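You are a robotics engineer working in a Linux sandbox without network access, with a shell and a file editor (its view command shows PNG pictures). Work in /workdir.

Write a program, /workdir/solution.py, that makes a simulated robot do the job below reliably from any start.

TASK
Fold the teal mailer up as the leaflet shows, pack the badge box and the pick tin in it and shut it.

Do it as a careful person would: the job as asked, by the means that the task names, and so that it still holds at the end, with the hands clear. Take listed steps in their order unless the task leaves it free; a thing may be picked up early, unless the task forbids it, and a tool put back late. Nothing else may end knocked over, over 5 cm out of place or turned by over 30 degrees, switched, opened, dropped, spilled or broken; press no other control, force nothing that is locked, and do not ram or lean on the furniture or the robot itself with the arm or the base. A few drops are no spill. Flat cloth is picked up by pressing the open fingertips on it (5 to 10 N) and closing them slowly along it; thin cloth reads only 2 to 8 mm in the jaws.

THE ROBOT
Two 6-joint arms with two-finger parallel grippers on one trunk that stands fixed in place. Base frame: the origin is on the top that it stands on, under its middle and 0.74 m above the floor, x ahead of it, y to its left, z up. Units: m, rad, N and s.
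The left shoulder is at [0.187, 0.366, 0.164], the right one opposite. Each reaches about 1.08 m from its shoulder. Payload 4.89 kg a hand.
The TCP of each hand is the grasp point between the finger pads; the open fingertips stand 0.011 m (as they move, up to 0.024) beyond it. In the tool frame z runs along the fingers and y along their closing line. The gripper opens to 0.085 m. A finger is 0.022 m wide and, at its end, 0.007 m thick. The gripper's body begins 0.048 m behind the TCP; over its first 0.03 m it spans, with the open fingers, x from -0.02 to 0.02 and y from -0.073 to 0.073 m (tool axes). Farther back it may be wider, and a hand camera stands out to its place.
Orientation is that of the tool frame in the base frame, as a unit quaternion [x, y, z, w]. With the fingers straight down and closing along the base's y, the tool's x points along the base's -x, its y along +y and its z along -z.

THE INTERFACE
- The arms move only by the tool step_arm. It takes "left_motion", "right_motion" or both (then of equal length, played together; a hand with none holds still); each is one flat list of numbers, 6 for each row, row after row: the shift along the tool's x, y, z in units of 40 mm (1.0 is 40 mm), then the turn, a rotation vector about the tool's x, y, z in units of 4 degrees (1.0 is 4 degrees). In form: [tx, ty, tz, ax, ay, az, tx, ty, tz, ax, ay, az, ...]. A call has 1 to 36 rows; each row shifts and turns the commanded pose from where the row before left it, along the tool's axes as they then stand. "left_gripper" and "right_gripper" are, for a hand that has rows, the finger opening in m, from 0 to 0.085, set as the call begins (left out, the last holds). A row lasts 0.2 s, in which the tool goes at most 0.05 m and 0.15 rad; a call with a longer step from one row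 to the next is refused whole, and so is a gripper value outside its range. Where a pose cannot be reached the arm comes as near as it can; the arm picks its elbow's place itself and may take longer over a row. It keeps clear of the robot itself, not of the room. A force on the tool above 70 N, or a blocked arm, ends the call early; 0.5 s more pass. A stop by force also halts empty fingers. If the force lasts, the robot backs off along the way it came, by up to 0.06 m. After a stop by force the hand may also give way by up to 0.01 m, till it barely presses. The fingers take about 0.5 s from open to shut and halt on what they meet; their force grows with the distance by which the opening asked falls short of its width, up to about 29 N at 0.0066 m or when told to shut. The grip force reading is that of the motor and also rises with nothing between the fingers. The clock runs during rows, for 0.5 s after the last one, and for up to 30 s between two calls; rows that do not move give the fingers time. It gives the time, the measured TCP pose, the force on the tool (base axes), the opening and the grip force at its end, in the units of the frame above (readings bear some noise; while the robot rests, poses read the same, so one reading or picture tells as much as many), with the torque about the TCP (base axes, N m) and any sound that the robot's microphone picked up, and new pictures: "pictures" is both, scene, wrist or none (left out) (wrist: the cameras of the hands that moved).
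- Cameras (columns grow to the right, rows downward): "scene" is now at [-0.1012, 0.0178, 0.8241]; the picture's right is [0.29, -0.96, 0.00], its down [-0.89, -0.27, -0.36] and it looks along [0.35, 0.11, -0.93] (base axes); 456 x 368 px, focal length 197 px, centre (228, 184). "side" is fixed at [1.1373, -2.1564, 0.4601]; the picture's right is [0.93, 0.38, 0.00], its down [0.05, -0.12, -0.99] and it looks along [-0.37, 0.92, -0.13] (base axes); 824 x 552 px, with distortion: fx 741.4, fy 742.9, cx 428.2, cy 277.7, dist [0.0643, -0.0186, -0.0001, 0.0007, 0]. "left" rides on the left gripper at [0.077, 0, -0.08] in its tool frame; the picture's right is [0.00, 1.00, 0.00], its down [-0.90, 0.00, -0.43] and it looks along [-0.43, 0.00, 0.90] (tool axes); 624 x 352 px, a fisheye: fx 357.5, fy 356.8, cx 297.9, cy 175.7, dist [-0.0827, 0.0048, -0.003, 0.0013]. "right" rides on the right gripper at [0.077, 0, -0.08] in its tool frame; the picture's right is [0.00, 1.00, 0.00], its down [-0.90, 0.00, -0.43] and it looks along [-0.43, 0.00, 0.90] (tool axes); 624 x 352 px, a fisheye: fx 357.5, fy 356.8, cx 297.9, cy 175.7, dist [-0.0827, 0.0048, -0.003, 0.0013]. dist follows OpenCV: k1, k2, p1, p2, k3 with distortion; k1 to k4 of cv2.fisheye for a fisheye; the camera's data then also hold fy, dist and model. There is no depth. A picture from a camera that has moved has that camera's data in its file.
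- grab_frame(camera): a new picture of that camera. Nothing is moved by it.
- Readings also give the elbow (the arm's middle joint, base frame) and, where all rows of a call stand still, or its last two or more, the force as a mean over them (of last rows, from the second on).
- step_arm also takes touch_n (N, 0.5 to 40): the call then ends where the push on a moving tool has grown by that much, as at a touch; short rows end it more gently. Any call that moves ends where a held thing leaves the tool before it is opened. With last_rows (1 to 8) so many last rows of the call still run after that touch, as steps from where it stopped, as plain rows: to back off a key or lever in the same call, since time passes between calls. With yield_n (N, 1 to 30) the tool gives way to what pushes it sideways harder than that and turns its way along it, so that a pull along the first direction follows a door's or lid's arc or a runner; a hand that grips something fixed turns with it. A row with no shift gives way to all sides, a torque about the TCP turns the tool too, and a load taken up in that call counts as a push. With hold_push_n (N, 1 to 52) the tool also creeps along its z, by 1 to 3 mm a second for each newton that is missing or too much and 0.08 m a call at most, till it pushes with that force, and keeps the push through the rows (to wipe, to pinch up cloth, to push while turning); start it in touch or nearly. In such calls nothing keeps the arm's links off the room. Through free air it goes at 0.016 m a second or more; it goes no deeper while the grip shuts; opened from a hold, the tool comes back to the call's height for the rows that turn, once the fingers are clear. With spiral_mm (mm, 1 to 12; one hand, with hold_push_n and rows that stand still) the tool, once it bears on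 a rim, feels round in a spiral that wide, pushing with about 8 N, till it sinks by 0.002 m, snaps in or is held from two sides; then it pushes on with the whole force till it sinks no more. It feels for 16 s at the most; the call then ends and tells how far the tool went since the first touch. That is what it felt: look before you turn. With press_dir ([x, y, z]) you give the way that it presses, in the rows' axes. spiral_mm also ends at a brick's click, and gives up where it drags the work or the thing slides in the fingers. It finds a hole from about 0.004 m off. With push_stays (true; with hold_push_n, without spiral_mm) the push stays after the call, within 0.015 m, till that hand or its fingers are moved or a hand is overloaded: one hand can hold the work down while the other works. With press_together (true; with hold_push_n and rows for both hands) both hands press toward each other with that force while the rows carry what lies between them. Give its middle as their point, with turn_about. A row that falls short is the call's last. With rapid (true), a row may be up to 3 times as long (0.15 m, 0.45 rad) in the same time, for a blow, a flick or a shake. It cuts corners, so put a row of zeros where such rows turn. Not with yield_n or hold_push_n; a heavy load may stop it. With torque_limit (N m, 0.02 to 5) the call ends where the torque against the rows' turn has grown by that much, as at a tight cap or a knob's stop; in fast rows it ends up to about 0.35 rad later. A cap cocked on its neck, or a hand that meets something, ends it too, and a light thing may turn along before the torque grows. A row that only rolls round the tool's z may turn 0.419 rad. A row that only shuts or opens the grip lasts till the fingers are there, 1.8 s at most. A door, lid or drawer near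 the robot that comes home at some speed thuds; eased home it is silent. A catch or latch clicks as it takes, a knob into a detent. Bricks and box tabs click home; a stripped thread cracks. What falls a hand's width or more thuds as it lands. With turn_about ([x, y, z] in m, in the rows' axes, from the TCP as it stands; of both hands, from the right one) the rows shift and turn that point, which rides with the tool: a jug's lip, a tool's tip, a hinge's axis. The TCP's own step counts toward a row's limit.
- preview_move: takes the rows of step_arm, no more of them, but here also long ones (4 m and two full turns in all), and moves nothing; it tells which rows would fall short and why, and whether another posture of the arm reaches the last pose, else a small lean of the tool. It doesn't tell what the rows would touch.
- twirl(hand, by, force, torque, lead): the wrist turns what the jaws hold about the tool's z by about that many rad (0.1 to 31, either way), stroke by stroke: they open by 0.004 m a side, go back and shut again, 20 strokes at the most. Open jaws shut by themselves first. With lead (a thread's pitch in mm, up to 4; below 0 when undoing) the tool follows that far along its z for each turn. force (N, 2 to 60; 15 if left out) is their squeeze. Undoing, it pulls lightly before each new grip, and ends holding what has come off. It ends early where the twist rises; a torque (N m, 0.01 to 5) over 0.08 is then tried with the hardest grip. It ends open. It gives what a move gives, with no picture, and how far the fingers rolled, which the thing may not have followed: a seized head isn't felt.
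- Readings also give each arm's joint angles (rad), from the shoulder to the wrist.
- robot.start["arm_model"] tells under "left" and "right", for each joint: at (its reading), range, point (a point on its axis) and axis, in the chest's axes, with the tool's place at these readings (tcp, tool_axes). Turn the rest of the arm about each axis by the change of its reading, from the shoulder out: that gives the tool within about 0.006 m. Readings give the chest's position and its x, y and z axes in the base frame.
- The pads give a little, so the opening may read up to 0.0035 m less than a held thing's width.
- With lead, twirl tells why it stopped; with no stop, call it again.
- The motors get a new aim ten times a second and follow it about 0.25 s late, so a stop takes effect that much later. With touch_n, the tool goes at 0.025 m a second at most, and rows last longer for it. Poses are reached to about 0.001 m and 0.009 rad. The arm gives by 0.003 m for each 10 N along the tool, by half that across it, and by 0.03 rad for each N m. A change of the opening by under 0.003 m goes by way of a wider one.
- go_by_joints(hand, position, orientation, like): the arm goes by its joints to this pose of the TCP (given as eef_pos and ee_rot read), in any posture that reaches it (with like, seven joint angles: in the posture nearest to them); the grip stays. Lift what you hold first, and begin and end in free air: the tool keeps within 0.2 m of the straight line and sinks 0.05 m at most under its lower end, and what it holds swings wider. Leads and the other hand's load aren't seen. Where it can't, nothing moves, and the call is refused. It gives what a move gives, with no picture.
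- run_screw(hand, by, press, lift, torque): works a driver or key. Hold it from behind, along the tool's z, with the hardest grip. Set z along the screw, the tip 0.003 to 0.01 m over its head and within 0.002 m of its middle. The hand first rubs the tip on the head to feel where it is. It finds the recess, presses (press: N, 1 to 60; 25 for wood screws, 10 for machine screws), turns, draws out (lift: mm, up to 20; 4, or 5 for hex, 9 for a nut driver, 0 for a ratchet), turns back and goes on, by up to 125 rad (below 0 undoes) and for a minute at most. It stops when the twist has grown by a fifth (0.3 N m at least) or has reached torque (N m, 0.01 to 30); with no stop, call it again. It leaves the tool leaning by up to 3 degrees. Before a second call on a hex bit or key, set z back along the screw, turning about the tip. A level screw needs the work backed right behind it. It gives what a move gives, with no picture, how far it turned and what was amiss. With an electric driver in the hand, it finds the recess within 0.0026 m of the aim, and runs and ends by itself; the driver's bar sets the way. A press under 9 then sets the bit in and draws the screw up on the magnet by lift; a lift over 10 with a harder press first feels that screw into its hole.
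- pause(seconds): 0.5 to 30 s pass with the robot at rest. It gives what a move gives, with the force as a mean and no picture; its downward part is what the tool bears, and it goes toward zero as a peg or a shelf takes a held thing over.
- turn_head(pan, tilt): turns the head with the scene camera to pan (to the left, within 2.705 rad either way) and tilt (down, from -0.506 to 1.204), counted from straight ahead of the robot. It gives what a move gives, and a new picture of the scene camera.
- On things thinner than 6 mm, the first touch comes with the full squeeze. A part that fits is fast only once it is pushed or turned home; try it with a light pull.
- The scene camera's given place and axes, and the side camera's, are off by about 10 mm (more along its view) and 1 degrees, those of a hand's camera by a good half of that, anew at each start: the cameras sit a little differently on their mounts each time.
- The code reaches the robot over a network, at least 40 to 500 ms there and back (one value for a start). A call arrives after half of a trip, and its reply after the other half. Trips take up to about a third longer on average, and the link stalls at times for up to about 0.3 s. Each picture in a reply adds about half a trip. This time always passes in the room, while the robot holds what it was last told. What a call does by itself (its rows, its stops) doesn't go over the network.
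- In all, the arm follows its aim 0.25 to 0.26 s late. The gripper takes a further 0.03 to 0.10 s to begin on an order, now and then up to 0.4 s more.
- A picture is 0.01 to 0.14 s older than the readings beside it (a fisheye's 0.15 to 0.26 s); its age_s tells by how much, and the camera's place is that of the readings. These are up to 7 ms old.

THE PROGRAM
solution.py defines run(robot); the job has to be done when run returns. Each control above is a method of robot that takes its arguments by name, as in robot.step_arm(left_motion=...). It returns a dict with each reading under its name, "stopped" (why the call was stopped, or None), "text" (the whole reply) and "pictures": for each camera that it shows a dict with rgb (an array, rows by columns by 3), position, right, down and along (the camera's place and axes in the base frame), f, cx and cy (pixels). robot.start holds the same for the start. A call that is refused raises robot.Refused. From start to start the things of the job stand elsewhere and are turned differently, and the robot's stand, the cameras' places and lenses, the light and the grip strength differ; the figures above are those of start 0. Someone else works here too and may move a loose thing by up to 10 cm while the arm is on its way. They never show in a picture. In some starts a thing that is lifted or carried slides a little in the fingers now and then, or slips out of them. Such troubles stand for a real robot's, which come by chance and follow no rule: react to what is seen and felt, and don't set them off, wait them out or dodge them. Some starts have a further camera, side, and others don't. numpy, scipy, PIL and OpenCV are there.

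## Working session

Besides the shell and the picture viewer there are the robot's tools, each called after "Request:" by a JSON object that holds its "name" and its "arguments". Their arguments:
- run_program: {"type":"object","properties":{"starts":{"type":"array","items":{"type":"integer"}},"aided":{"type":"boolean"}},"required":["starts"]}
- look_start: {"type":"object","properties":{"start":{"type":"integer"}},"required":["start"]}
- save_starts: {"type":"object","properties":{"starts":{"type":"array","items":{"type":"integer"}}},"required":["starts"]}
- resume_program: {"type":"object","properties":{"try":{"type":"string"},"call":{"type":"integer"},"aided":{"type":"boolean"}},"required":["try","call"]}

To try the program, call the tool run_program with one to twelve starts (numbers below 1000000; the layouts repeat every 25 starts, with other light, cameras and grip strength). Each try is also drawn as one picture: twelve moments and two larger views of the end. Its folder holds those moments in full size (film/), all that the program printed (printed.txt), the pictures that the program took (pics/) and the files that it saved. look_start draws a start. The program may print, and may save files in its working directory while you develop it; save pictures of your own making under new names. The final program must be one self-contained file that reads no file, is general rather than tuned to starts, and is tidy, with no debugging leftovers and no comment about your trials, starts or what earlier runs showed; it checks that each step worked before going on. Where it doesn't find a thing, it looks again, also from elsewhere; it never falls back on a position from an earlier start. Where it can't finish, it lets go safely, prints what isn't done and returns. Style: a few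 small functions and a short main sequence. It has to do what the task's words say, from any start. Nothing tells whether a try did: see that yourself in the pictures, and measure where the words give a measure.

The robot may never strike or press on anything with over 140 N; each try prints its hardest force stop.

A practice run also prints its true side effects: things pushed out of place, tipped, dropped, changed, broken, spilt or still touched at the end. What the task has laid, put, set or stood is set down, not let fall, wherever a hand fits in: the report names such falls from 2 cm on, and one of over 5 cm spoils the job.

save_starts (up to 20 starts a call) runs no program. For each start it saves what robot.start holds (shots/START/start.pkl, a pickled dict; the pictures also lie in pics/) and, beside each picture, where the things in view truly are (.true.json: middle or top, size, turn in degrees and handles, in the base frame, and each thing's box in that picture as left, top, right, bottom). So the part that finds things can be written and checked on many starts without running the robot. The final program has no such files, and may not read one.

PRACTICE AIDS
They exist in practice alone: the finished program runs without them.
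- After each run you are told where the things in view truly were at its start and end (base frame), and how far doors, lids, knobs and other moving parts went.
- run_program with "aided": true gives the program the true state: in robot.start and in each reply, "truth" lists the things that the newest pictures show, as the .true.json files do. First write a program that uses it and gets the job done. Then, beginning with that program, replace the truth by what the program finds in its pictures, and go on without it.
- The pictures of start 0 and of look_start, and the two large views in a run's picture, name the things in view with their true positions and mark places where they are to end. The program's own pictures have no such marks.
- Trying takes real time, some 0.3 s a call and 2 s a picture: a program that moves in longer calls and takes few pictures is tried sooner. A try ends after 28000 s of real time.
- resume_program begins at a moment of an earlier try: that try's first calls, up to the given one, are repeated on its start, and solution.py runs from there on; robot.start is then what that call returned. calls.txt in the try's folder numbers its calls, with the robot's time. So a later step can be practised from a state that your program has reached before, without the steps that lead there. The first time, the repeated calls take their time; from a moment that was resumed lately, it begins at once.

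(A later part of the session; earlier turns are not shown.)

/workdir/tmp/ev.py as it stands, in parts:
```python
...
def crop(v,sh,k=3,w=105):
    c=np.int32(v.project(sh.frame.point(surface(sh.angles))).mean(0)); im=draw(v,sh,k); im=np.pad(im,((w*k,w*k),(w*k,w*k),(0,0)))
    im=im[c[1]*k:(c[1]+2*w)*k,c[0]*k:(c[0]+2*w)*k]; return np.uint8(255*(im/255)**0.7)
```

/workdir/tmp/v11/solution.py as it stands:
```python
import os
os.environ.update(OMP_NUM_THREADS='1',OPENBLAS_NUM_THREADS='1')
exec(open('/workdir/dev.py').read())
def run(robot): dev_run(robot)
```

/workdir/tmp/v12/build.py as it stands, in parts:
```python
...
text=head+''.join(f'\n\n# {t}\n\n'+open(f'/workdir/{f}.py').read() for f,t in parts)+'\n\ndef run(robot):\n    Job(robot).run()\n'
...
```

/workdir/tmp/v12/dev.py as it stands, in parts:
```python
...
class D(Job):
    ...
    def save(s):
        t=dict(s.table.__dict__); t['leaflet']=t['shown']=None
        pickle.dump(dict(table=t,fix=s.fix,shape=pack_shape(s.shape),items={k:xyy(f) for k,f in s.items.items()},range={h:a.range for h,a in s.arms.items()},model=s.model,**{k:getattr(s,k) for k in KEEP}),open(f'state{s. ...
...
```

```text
truly, at the start (base frame, m): teal mailer middle [0.203, -0.005, 0.002], turned 89.0 degrees; badge box middle [0.196, -0.377, 0.009], turned 11.0 degrees; teal mailer inside top [0.199, -0.005, 0.003], turned 89.0 degrees; pick tin middle [0.226, 0.362, 0.008], turned -148.0 degrees; teal mailer left front ear middle [0.283, -0.109, 0.002], turned to -0.0 degrees (shut 90.0, open 0.0); teal mailer front wall middle [0.285, -0.006, 0.002], turned to 0.0 degrees (shut 90.0, open 0.0); teal mailer left inner wall middle [0.201, -0.183, 0.002], turned to 0.0 degrees (shut 90.0, open 0.0); teal mailer left wall top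 middle [0.202, -0.151, 0.002], turned to 0.0 degrees (shut 90.0, open 0.0); teal mailer left outer wall middle [0.202, -0.118, 0.002], turned to -0.0 degrees (shut 90.0, open 0.0)
truly, at the end (base frame, m): teal mailer middle [0.296, -0.102, 0.002], turned 88.0 degrees; badge box middle [0.304, -0.103, 0.012], turned 88.0 degrees; teal mailer inside top [0.292, -0.102, 0.003], turned 88.0 degrees; pick tin middle [0.303, -0.104, 0.028], turned -92.0 degrees; teal mailer right wall top middle [0.299, -0.022, 0.06], turned to 93.6 degrees (shut 90.0, open 0.0); teal mailer left wall top middle [0.294, -0.182, 0.06], turned to 92.0 degrees (shut 90.0, open 0.0); teal mailer right front ear middle [0.33, -0.023, 0.031], turned to 89.4 degrees (shut 90.0, open 0.0); teal mailer left front ear middle [0.325, -0.183, 0.031], turned to 89.4 degrees (shut 90.0, open 0.0); teal mailer right lid wing middle [0.298, -0.03, 0.037], turned to 91.5 degrees (shut 90.0, open 0.0); teal mailer right outer wall middle [0.299, -0.018, 0.031], turned to 89.5 degrees (shut 90.0, open 0.0); teal mailer left lid wing middle [0.293, -0.17, 0.037], turned to 100.7 degrees (shut 90.0, open 0.0); teal mailer right inner wall middle [0.299, -0.025, 0.031], turned to 85.7 degrees (shut 90.0, open 0.0); teal mailer left outer wall middle [0.294, -0.185, 0.031], turned to 89.5 degrees (shut 90.0, open 0.0); teal mailer lid middle [0.296, -0.102, 0.058], turned to 91.3 degrees (shut 90.0, open 0.0); teal mailer left inner wall middle [0.294, -0.178, 0.031], turned to 87.3 degrees (shut 90.0, open 0.0); teal mailer front wall middle [0.351, -0.104, 0.031], turned to 86.3 degrees (shut 90.0, open 0.0)
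truly, parts that move: teal mailer left front ear turns from 90 (shut) to 0 (open) degrees: -0 at the start, -28.3 to 162.7 on the way, 89.4 at the end; teal mailer front wall turns from 90 (shut) to 0 (open) degrees: 0 at the start, 0 to 148.9 on the way, 86.3 at the end; teal mailer left inner wall turns from 90 (shut) to 0 (open) degrees: 0 at the start, 0 to 110.3 on the way, 87.3 at the end; teal mailer left wall top turns from 90 (shut) to 0 (open) degrees: 0 at the start, -0.1 to 92.6 on the way, 92 at the end; teal mailer left outer wall turns from 90 (shut) to 0 (open) degrees: -0 at the start, -0 to 90.4 on the way, 89.5 at the end; teal mailer right front ear turns from 90 (shut) to 0 (open) degrees: -0 at the start, -28.3 to 164.7 on the way, 89.4 at the end; teal mailer right outer wall turns from 90 (shut) to 0 (open) degrees: -0 at the start, -0.1 to 90.4 on the way, 89.5 at the end; teal mailer right wall top turns from 90 (shut) to 0 (open) degrees: 0 at the start, -1.3 to 94.4 on the way, 93.6 at the end
Step: slide
Step: tuck
Step: back
Step: front
Step: back ear-
Step: front ear-
Step: slide
Step: back ear+
Step: front ear+
Step: wall+
Step: slide
Step: wall-
Step: pack
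Step: pack
Step: pack
Step: pack
Step: wing+
Breaking off: the left hand stopped: stopped in row 14 (left hand): the force on the tool changed by as much as was asked; the commanded pose now lies on the row's line, as far along as the tool got
Step: wing+
Step: wing-
Step: bend
Step: shut
The mailer is folded, packed and shut.

start 7017: the program ran to its end; ended at 1385 s after 697 calls; force stops 0; side effects: none; picture: runs/092_start7017/film.png
truly, at the start (base frame, m): teal mailer middle [0.173, -0.079, 0.002], turned 118.0 degrees; badge box middle [0.2, -0.362, 0.009], turned 32.0 degrees; teal mailer inside top [0.17, -0.081, 0.003], turned 118.0 degrees; pick tin middle [0.116, 0.282, 0.008], turned -173.0 degrees; teal mailer left front ear middle [0.292, -0.133, 0.002], turned to -0.0 degrees (shut 90.0, open 0.0)
truly, at the end (base frame, m): teal mailer middle [0.231, -0.049, 0.002], turned 83.0 degrees; badge box middle [0.238, -0.047, 0.012], turned 83.0 degrees; teal mailer inside top [0.227, -0.048, 0.003], turned 83.0 degrees; pick tin middle [0.237, -0.051, 0.028], turned -97.0 degrees; teal mailer left wall top middle [0.221, -0.129, 0.06], turned to 93.5 degrees (shut 90.0, open 0.0); teal mailer right wall top middle [0.241, 0.031, 0.06], turned to 93.6 degrees (shut 90.0, open 0.0); teal mailer left front ear middle [0.253, -0.132, 0.032], turned to 89.4 degrees (shut 90.0, open 0.0); teal mailer right front ear middle [0.273, 0.027, 0.032], turned to 89.4 degrees (shut 90.0, open 0.0); teal mailer left lid wing middle [0.222, -0.116, 0.037], turned to 100.2 degrees (shut 90.0, open 0.0); teal mailer left outer wall middle [0.221, -0.132, 0.031], turned to 89.5 degrees (shut 90.0, open 0.0); teal mailer right lid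 wing middle [0.239, 0.021, 0.037], turned to 94.1 degrees (shut 90.0, open 0.0); teal mailer left inner wall middle [0.222, -0.125, 0.031], turned to 85.8 degrees (shut 90.0, open 0.0); teal mailer right outer wall middle [0.242, 0.034, 0.031], turned to 89.5 degrees (shut 90.0, open 0.0); teal mailer lid middle [0.231, -0.049, 0.058], turned to 91.3 degrees (shut 90.0, open 0.0); teal mailer right inner wall middle [0.241, 0.027, 0.031], turned to 85.7 degrees (shut 90.0, open 0.0); teal mailer front wall middle [0.286, -0.056, 0.031], turned to 85.1 degrees (shut 90.0, open 0.0)
truly, parts that move: teal mailer left front ear turns from 90 (shut) to 0 (open) degrees: -0 at the start, -27.8 to 158.7 on the way, 89.4 at the end; teal mailer left back ear turns from 90 (shut) to 0 (open) degrees: 0 at the start, -27.8 to 155.3 on the way, 89.4 at the end; teal mailer left lid wing turns from 90 (shut) to 0 (open) degrees: 0 at the start, -1.5 to 168.8 on the way, 100.2 at the end; teal mailer left outer wall turns from 90 (shut) to 0 (open) degrees: -0 at the start, -0.2 to 90.7 on the way, 89.5 at the end; teal mailer back wall turns from 90 (shut) to 0 (open) degrees: -0 at the start, -0.2 to 148.4 on the way, 91.3 at the end; teal mailer left wall top turns from 90 (shut) to 0 (open) degrees: 0 at the start, -0.1 to 94.7 on the way, 93.5 at the end; teal mailer lid turns from 90 (shut) to 0 (open) degrees: -0 at the start, -4.1 to 91.3 on the way, 91.3 at the end; teal mailer left inner wall turns from 90 (shut) to 0 (open) degrees: 0 at the start, 0 to 109.5 on the way, 85.8 at the end
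Step: slide
Step: tuck
Step: slide
Step: back
Step: front
Step: slide
Step: back ear+
Step: front ear+
Step: slide
Step: back ear-
Step: front ear-
Step: wall-
Step: slide
Step: wall+
Step: pack
Step: pack
Step: pack
Step: pack
Step: wing+
Step: wing-
Step: bend
Step: shut
The mailer is folded, packed and shut.

start 7020: the program ran to its end; ended at 1865 s after 841 calls; force stops 1, the hardest at 70 N; side effects: none; picture: runs/092_start7020/film.png
truly, at the start (base frame, m): teal mailer middle [0.369, -0.093, 0.002], turned 24.0 degrees; badge box middle [0.153, -0.244, 0.009], turned -86.0 degrees; teal mailer inside top [0.368, -0.089, 0.003], turned 24.0 degrees; pick tin middle [0.486, 0.129, 0.008], turned 45.0 degrees; teal mailer right inner wall middle [0.531, -0.019, 0.002], turned to 0.0 degrees (shut 90.0, open 0.0); teal mailer right back ear middle [0.43, 0.023, 0.002], turned to 0.0 degrees (shut 90.0, open 0.0); teal mailer right lid wing middle [0.387, 0.094, 0.002], turned to 0.0 degrees (shut 90.0, open 0.0); teal mailer right wall top middle [0.502, -0.032, 0.002], turned to 0.0 degrees (shut 90.0, open 0.0); teal mailer right outer wall middle [0.472, -0.046, 0.002], turned to -0.0 degrees (shut 90.0, open 0.0); teal mailer lid middle [0.302, 0.055, 0.002], turned to -0.0 degrees (shut 90.0, open 0.0); teal mailer back wall middle [0.335, -0.018, 0.002], turned to -0.0 degrees (shut 90.0, open 0.0); teal mailer right front ear middle [0.496, -0.123, 0.002], turned to -0.0 degrees (shut 90.0, open 0.0); teal mailer tuck flap middle [0.27, 0.125, 0.002], turned to -0.0 degrees (shut 90.0, open 0.0); teal mailer front wall middle [0.403, -0.167, 0.002], turned to 0.0 degrees (shut 90.0, open 0.0); leaflet middle [0.182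, 0.252, 0.133], turned 52.0 degrees; teal mailer left lid wing middle [0.217, 0.017, 0.002], turned to 0.0 degrees (shut 90.0, open 0.0)
truly, at the end (base frame, m): teal mailer middle [0.427, -0.05, 0.002], turned -25.0 degrees; badge box middle [0.423, -0.06, 0.012], turned 155.0 degrees; teal mailer inside top [0.429, -0.046, 0.003], turned -25.0 degrees; pick tin middle [0.421, -0.06, 0.028], turned -25.0 degrees; teal mailer right wall top middle [0.5, -0.084, 0.06], turned to 93.4 degrees (shut 90.0, open 0.0); teal mailer left wall top middle [0.355, -0.016, 0.06], turned to 93.4 degrees (shut 90.0, open 0.0); teal mailer right front ear middle [0.487, -0.112, 0.031], turned to 89.4 degrees (shut 90.0, open 0.0); teal mailer right outer wall middle [0.503, -0.085, 0.031], turned to 89.5 degrees (shut 90.0, open 0.0); teal mailer right lid wing middle [0.491, -0.075, 0.037], turned to 99.6 degrees (shut 90.0, open 0.0); teal mailer lid middle [0.429, -0.047, 0.058], turned to 94.4 degrees (shut 90.0, open 0.0); teal mailer right inner wall middle [0.497, -0.082, 0.031], turned to 85.9 degrees (shut 90.0, open 0.0); teal mailer front wall middle [0.405, -0.099, 0.031], turned to 86.2 degrees (shut 90.0, open 0.0); teal mailer left front ear middle [0.342, -0.045, 0.031], turned to 89.4 degrees (shut 90.0, open 0.0); teal mailer tuck flap middle [0.407, -0.094, 0.03], turned to 84.7 degrees (shut 90.0, open 0.0); teal mailer left lid wing middle [0.366, -0.017, 0.037], turned to 96.4 degrees (shut 90.0, open 0.0); teal mailer left outer wall middle [0.352, -0.015, 0.031], turned to 89.5 degrees (shut 90.0, open 0.0)
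truly, parts that move: teal mailer right inner wall turns from 90 (shut) to 0 (open) degrees: 0 at the start, 0 to 108.9 on the way, 85.9 at the end; teal mailer right back ear turns from 90 (shut) to 0 (open) degrees: 0 at the start, -28.8 to 160.3 on the way, 89.4 at the end; teal mailer right lid wing turns from 90 (shut) to 0 (open) degrees: 0 at the start, -0.7 to 168.4 on the way, 99.6 at the end; teal mailer right wall top turns from 90 (shut) to 0 (open) degrees: 0 at the start, 0 to 96 on the way, 93.4 at the end; teal mailer right outer wall turns from 90 (shut) to 0 (open) degrees: -0 at the start, -0.2 to 90.5 on the way, 89.5 at the end; teal mailer lid turns from 90 (shut) to 0 (open) degrees: -0 at the start, -7.6 to 94.4 on the way, 94.4 at the end; teal mailer back wall turns from 90 (shut) to 0 (open) degrees: -0 at the start, -0.2 to 148.7 on the way, 88.2 at the end; teal mailer right front ear turns from 90 (shut) to 0 (open) degrees: -0 at the start, -28 to 160.9 on the way, 89.4 at the end
Step: slide
Step: tuck
Step: back
Step: front
Breaking off: the left hand stopped: stopped in row 3 (left hand): the force on the tool changed by as much as was asked; the commanded pose now lies on the row's line, as far along as the tool got
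Step: front
Breaking off: the left hand stopped: stopped in row 3 (left hand): the force on the tool changed by as much as was asked; the commanded pose now lies on the row's line, as far along as the tool got
Step: slide
Step: front
Step: back ear+
Step: front ear+
Breaking off: the right hand stopped: stopped in row 21 (left hand): the force on the tool passed its limit at 70 N (the readings are from after the stop); the commanded pose is now the measured one
Step: front ear+
Step: slide
Step: back ear-
Step: front ear-
Step: wall+
Step: wall+
Step: wall+
Step: slide
Step: wall-
Step: wall-
Step: pack
Step: pack
Breaking off: the left hand stopped: stopped in row 1 (left hand): the force on the tool changed by as much as was asked; the commanded pose now lies on the row's line, as far along as the tool got
Step: pack
Step: wing+
Step: wing-
Step: bend
Step: bend
Step: shut
The mailer is folded, packed and shut.

start 7022: the program ran to its end; ended at 1279 s after 657 calls; force stops 0; side effects: none; picture: runs/092_start7022/film.png
truly, at the start (base frame, m): teal mailer middle [0.242, 0.042, 0.002], turned 91.0 degrees; badge box middle [0.165, -0.224, 0.009], turned -70.0 degrees; teal mailer inside top [0.238, 0.041, 0.003], turned 91.0 degrees; pick tin middle [0.298, 0.35, 0.008], turned -11.0 degrees; teal mailer left front ear middle [0.324, -0.06, 0.002], turned to -0.0 degrees (shut 90.0, open 0.0); teal mailer front wall middle [0.323, 0.043, 0.002], turned to 0.0 degrees (shut 90.0, open 0.0)
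truly, at the end (base frame, m): teal mailer middle [0.347, 0.072, 0.002], turned 95.0 degrees; badge box middle [0.355, 0.075, 0.012], turned -85.0 degrees; teal mailer inside top [0.343, 0.071, 0.003], turned 95.0 degrees; pick tin middle [0.354, 0.075, 0.028], turned -84.0 degrees; teal mailer left wall top middle [0.354, -0.008, 0.061], turned to 90.2 degrees (shut 90.0, open 0.0); teal mailer right wall top middle [0.339, 0.152, 0.06], turned to 94.3 degrees (shut 90.0, open 0.0); teal mailer left front ear middle [0.385, -0.005, 0.031], turned to 89.4 degrees (shut 90.0, open 0.0); teal mailer right front ear middle [0.371, 0.155, 0.031], turned to 89.4 degrees (shut 90.0, open 0.0); teal mailer left lid wing middle [0.352, 0.001, 0.037], turned to 93.8 degrees (shut 90.0, open 0.0); teal mailer left outer wall middle [0.354, -0.011, 0.031], turned to 89.5 degrees (shut 90.0, open 0.0); teal mailer left inner wall middle [0.354, -0.004, 0.032], turned to 89.1 degrees (shut 90.0, open 0.0); teal mailer right lid wing middle [0.339, 0.142, 0.037], turned to 94.0 degrees (shut 90.0, open 0.0); teal mailer lid middle [0.347, 0.072, 0.058], turned to 91.3 degrees (shut 90.0, open 0.0); teal mailer right outer wall middle [0.339, 0.155, 0.031], turned to 89.5 degrees (shut 90.0, open 0.0); teal mailer front wall middle [0.401, 0.077, 0.031], turned to 86.0 degrees (shut 90.0, open 0.0); teal mailer right inner wall middle [0.34, 0.148, 0.031], turned to 85.0 degrees (shut 90.0, open 0.0)
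truly, parts that move: teal mailer left front ear turns from 90 (shut) to 0 (open) degrees: -0 at the start, -27.4 to 165.3 on the way, 89.4 at the end; teal mailer front wall turns from 90 (shut) to 0 (open) degrees: 0 at the start, 0 to 148.2 on the way, 86 at the end; teal mailer right front ear turns from 90 (shut) to 0 (open) degrees: -0 at the start, -27.4 to 165.4 on the way, 89.4 at the end; teal mailer right outer wall turns from 90 (shut) to 0 (open) degrees: -0 at the start, -0.2 to 90.4 on the way, 89.5 at the end; teal mailer right wall top turns from 90 (shut) to 0 (open) degrees: 0 at the start, 0 to 94.3 on the way, 94.3 at the end; teal mailer right inner wall turns from 90 (shut) to 0 (open) degrees: 0 at the start, 0 to 109.3 on the way, 85 at the end; teal mailer right back ear turns from 90 (shut) to 0 (open) degrees: 0 at the start, -28.4 to 152.3 on the way, 89.5 at the end; teal mailer back wall turns from 90 (shut) to 0 (open) degrees: -0 at the start, -0.2 to 148.6 on the way, 91.3 at the end
Step: slide
Step: tuck
Step: back
Breaking off: the left hand stopped: stopped in row 2 (left hand): the force on the tool changed by as much as was asked; the commanded pose now lies on the row's line, as far along as the tool got
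Step: back
Step: front
Step: back ear+
Step: front ear+
Step: back ear-
Breaking off: the right hand stopped: stopped in row 3 (right hand): the force on the tool changed by as much as was asked; the commanded pose now lies on the row's line, as far along as the tool got
Step: back ear-
Breaking off: the right hand stopped: stopped in row 3 (right hand): the force on the tool changed by as much as was asked; the commanded pose now lies on the row's line, as far along as the tool got
Step: slide
Step: back ear-
Step: front ear-
Step: wall+
Step: wall-
Step: pack
Step: pack
Step: wing+
Step: wing-
Step: bend
Step: shut
The mailer is folded, packed and shut.
```

```bash
cd /workdir && cmp solution.py tmp/final_092.py && echo same && python3 -m py_compile solution.py && echo compiles && wc -l solution.py && ls -dt */ | head -8 && find . -maxdepth 3 -path '*092*' | head -60
```

```text
same
compiles
1846 solution.py
__pycache__/
runs/
tmp/
shots/
pics/
start0/
./tmp/final_092.py
./runs/092_start7020
./runs/092_start7020/film
./runs/092_start7020/calls.txt
./runs/092_start7020/solution.py
./runs/092_start7020/printed.txt
./runs/092_start7020/pics
./runs/092_start7020/film.png
./runs/085_start3002/v0092_04look.pkl
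./runs/085_start3002/state0092.pkl
./runs/092_start7014
./runs/092_start7014/film
./runs/092_start7014/calls.txt
./runs/092_start7014/solution.py
./runs/092_start7014/printed.txt
./runs/092_start7014/pics
./runs/092_start7014/film.png
./runs/092_start7015
./runs/092_start7015/film
./runs/092_start7015/calls.txt
./runs/092_start7015/solution.py
./runs/092_start7015/printed.txt
./runs/092_start7015/pics
./runs/092_start7015/film.png
./runs/092_start7012
./runs/092_start7012/film
./runs/092_start7012/calls.txt
./runs/092_start7012/solution.py
./runs/092_start7012/printed.txt
./runs/092_start7012/pics
./runs/092_start7012/film.png
./runs/086_start3102/v0092_04look.pkl
./runs/086_start3102/state0092.pkl
./runs/092_start7009
./runs/092_start7009/film
./runs/092_start7009/calls.txt
./runs/092_start7009/solution.py
./runs/092_start7009/printed.txt
./runs/092_start7009/pics
./runs/092_start7009/film.png
./runs/084_start2121/v0092_04look.pkl
./runs/084_start2121/state0092.pkl
./runs/092_start7017
./runs/092_start7017/film
./runs/092_start7017/calls.txt
./runs/092_start7017/solution.py
./runs/092_start7017/printed.txt
./runs/092_start7017/pics
./runs/092_start7017/film.png
./runs/085_start3020/v0092_04look.pkl
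./runs/085_start3020/state0092.pkl
./runs/092_start7011
./runs/092_start7011/film
./runs/092_start7011/calls.txt
./runs/092_start7011/solution.py
./runs/092_start7011/printed.txt
./runs/092_start7011/pics
./runs/092_start7011/film.png
./runs/088_start4004/v0092_05hover.pkl
./runs/092_start7003
```

```bash
cd /workdir && ls runs/092_start7003/film && python3 -c "
from PIL import Image
import glob
for f in sorted(glob.glob('runs/092_*/film.png')): print(f, Image.open(f).size)
for f in sorted(glob.glob('runs/092_start7003/film/*.png')): print(f, Image.open(f).size)
"; for d in runs/092_*; do echo $d; cmp $d/solution.py solution.py; tail -n 3 $d/printed.txt; done
```

```text
00_0s.png
01_53s.png
02_82s.png
03_155s.png
04_226s.png
05_287s.png
06_411s.png
07_529s.png
08_728s.png
09_1016s.png
10_1133s.png
11_1290s.png
runs/092_start7003/film.png (1280, 1000)
runs/092_start7009/film.png (1280, 1000)
runs/092_start7010/film.png (1280, 1000)
runs/092_start7011/film.png (1280, 1000)
runs/092_start7012/film.png (1280, 1000)
runs/092_start7014/film.png (1280, 1000)
runs/092_start7015/film.png (1280, 1000)
runs/092_start7017/film.png (1280, 1000)
runs/092_start7020/film.png (1280, 1000)
runs/092_start7022/film.png (1280, 1000)
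runs/092_start7003/film/00_0s.png (640, 400)
runs/092_start7003/film/01_53s.png (640, 400)
runs/092_start7003/film/02_82s.png (640, 400)
runs/092_start7003/film/03_155s.png (640, 400)
runs/092_start7003/film/04_226s.png (640, 400)
runs/092_start7003/film/05_287s.png (640, 400)
runs/092_start7003/film/06_411s.png (640, 400)
runs/092_start7003/film/07_529s.png (640, 400)
runs/092_start7003/film/08_728s.png (640, 400)
runs/092_start7003/film/09_1016s.png (640, 400)
runs/092_start7003/film/10_1133s.png (640, 400)
runs/092_start7003/film/11_1290s.png (640, 400)
runs/092_start7003
Step: bend
Step: shut
The mailer is folded, packed and shut.
runs/092_start7009
Step: bend
Step: shut
The mailer is folded, packed and shut.
runs/092_start7010
Step: bend
Step: shut
The mailer is folded, packed and shut.
runs/092_start7011
Breaking off: the left hand stopped: stopped in row 16 (left hand): the arm was blocked (forearm on something outside); the commanded pose is now the measured one
Step: shut
The mailer is folded, packed and shut.
runs/092_start7012
Step: bend
Step: shut
The mailer is folded, packed and shut.
runs/092_start7014
Step: bend
Step: shut
The mailer is folded, packed and shut.
runs/092_start7015
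Step: bend
Step: shut
The mailer is folded, packed and shut.
runs/092_start7017
Step: bend
Step: shut
The mailer is folded, packed and shut.
runs/092_start7020
Step: bend
Step: shut
The mailer is folded, packed and shut.
runs/092_start7022
Step: bend
Step: shut
The mailer is folded, packed and shut.
```

View /workdir/runs/092_start7020/film.png

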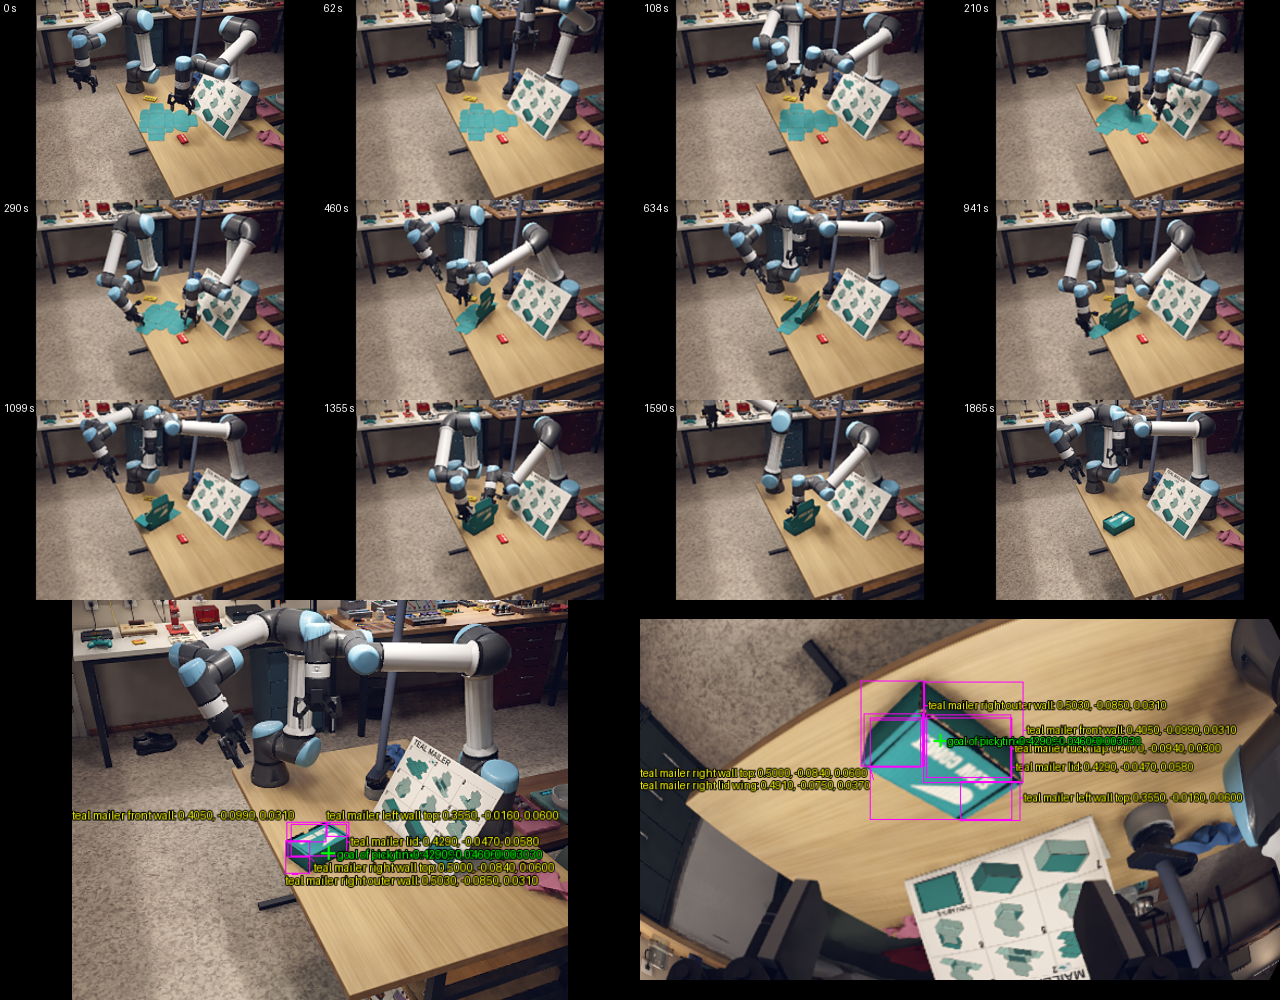

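```bash
cd /workdir && python3 -c "
from PIL import Image, ImageDraw
import glob
ds=sorted(glob.glob('runs/092_*'))
W=Image.new('RGB',(2*960,5*300))
for i,d in enumerate(ds):
    im=Image.open(d+'/film.png').convert('RGB').crop((0,600,1280,1000)).resize((960,300),Image.LANCZOS)
    ImageDraw.Draw(im).text((4,4),d[-4:],fill='white')
    W.paste(im,((i%2)*960,(i//2)*300))
W.save('tmp/ends_092.png')
"; grep -n -i -E 'break|slip|again|force' runs/092_*/printed.txt | cut -c1-220 | head -40
```

```text
runs/092_start7003/printed.txt:14:Breaking off: the left hand stopped: stopped in row 1 (left hand): the force on the tool changed by as much as was asked; the commanded pose now lies on the row's line, as far along as t
runs/092_start7009/printed.txt:3:Breaking off: the right hand stopped: stopped in row 7 (right hand): the force on the tool changed by as much as was asked; the commanded pose now lies on the row's line, as far along as 
runs/092_start7011/printed.txt:19:Breaking off: the left hand stopped: stopped in row 16 (left hand): the arm was blocked (forearm on something outside); the commanded pose is now the measured one
runs/092_start7012/printed.txt:16:Breaking off: the pick tin is not where the hand can pick it up
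runs/092_start7015/printed.txt:18:Breaking off: the left hand stopped: stopped in row 14 (left hand): the force on the tool changed by as much as was asked; the commanded pose now lies on the row's line, as far along as 
runs/092_start7020/printed.txt:5:Breaking off: the left hand stopped: stopped in row 3 (left hand): the force on the tool changed by as much as was asked; the commanded pose now lies on the row's line, as far along as th
runs/092_start7020/printed.txt:7:Breaking off: the left hand stopped: stopped in row 3 (left hand): the force on the tool changed by as much as was asked; the commanded pose now lies on the row's line, as far along as th
runs/092_start7020/printed.txt:12:Breaking off: the right hand stopped: stopped in row 21 (left hand): the force on the tool passed its limit at 70 N (the readings are from after the stop); the commanded pose is now the 
runs/092_start7020/printed.txt:25:Breaking off: the left hand stopped: stopped in row 1 (left hand): the force on the tool changed by as much as was asked; the commanded pose now lies on the row's line, as far along as t
runs/092_start7022/printed.txt:4:Breaking off: the left hand stopped: stopped in row 2 (left hand): the force on the tool changed by as much as was asked; the commanded pose now lies on the row's line, as far along as th
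runs/092_start7022/printed.txt:10:Breaking off: the right hand stopped: stopped in row 3 (right hand): the force on the tool changed by as much as was asked; the commanded pose now lies on the row's line, as far along as
runs/092_start7022/printed.txt:12:Breaking off: the right hand stopped: stopped in row 3 (right hand): the force on the tool changed by as much as was asked; the commanded pose now lies on the row's line, as far along as
```

View /workdir/tmp/ends_092.png

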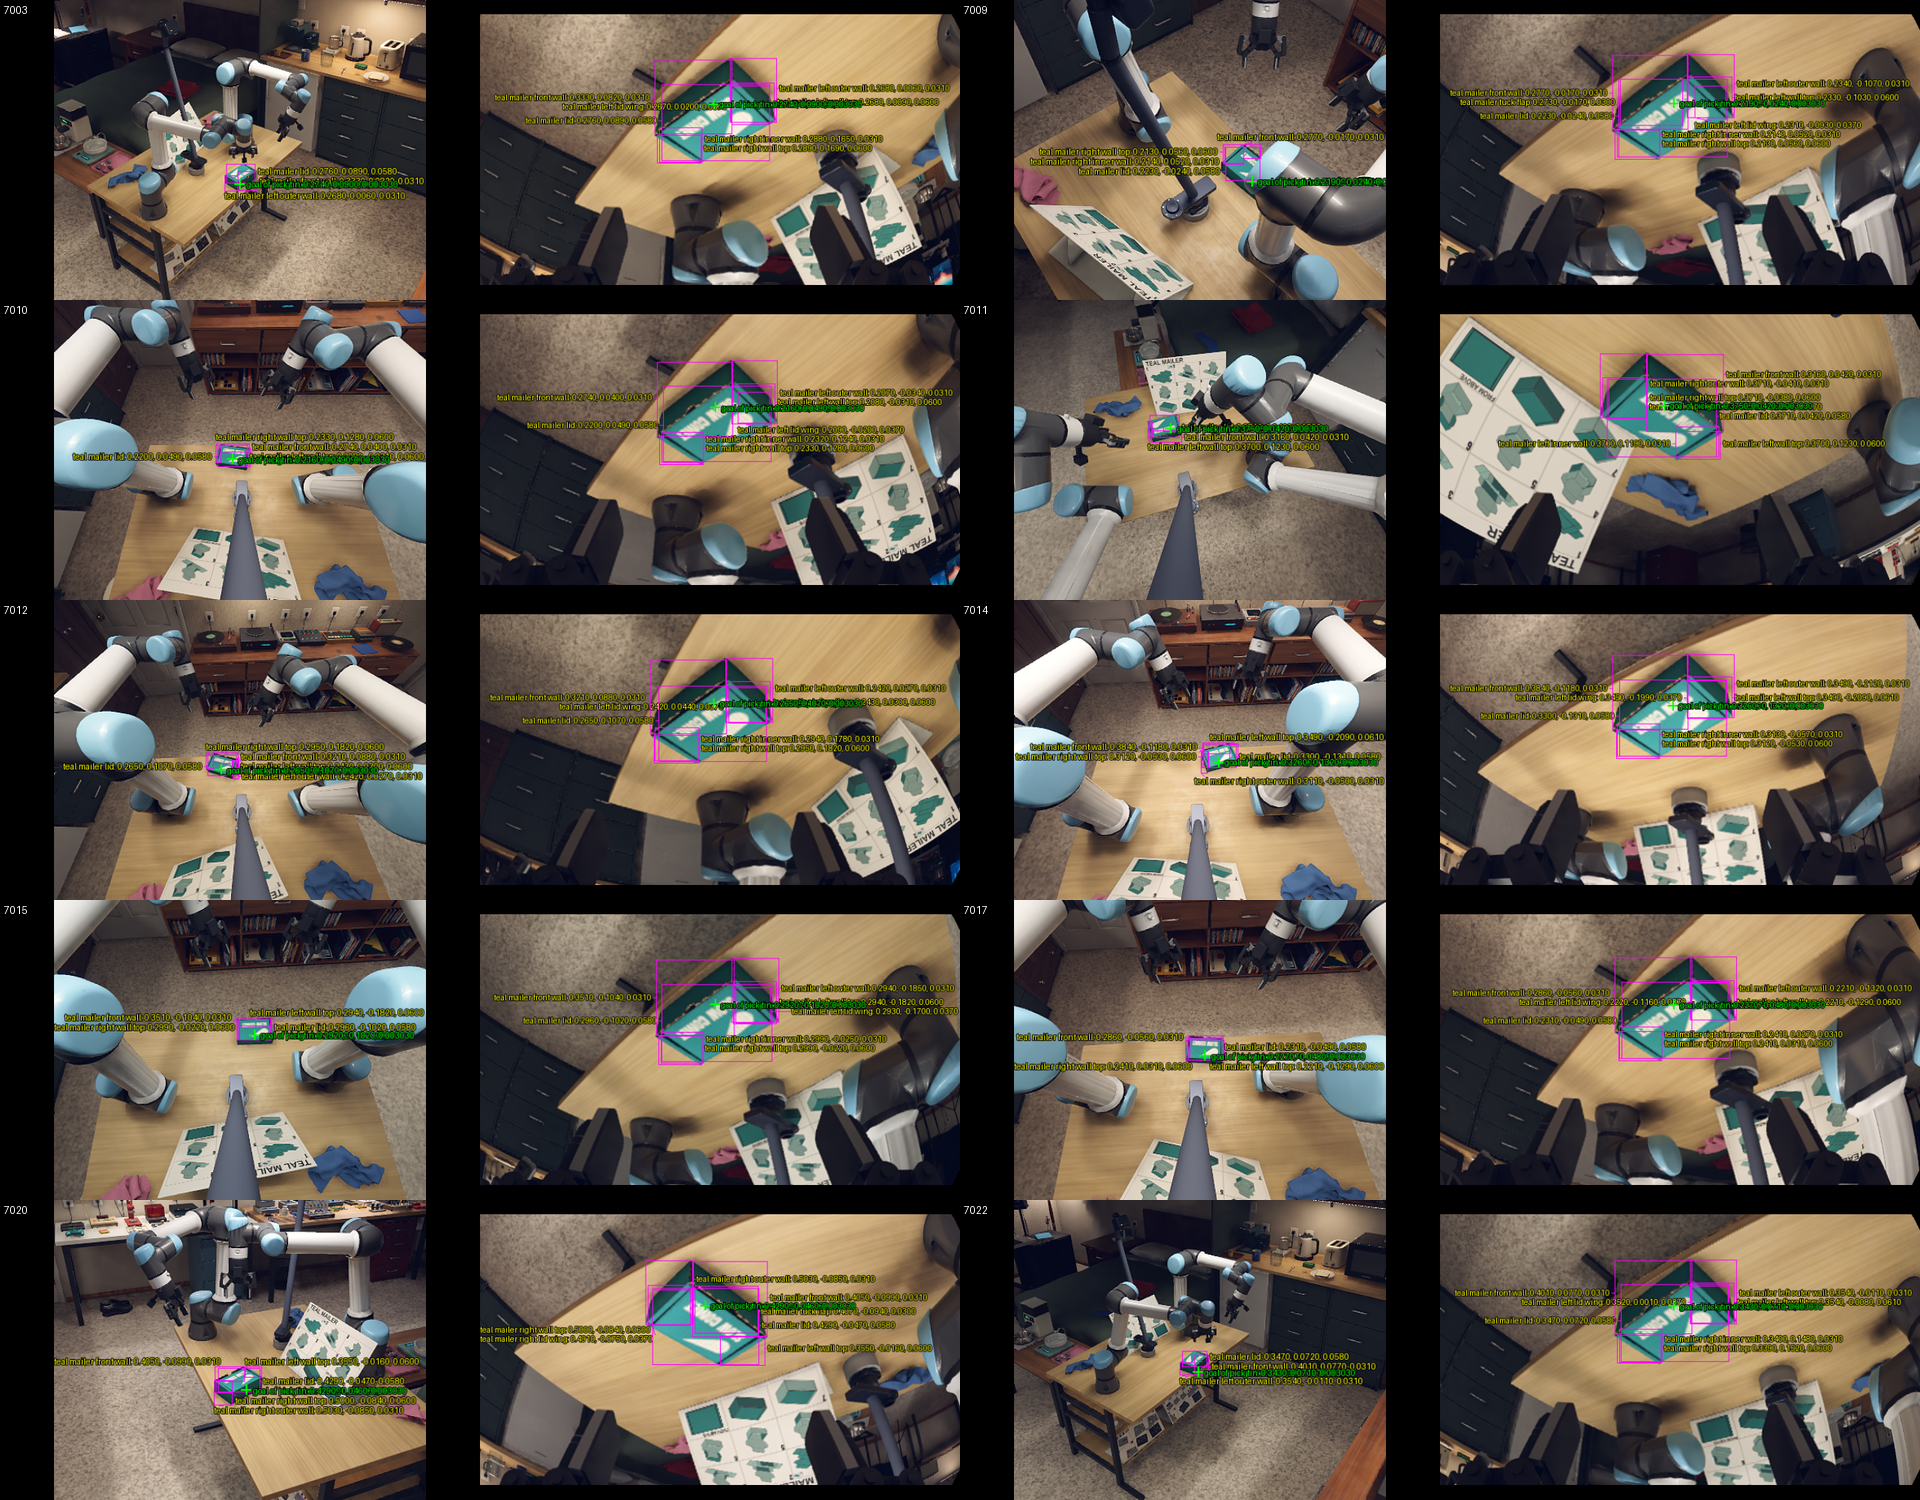

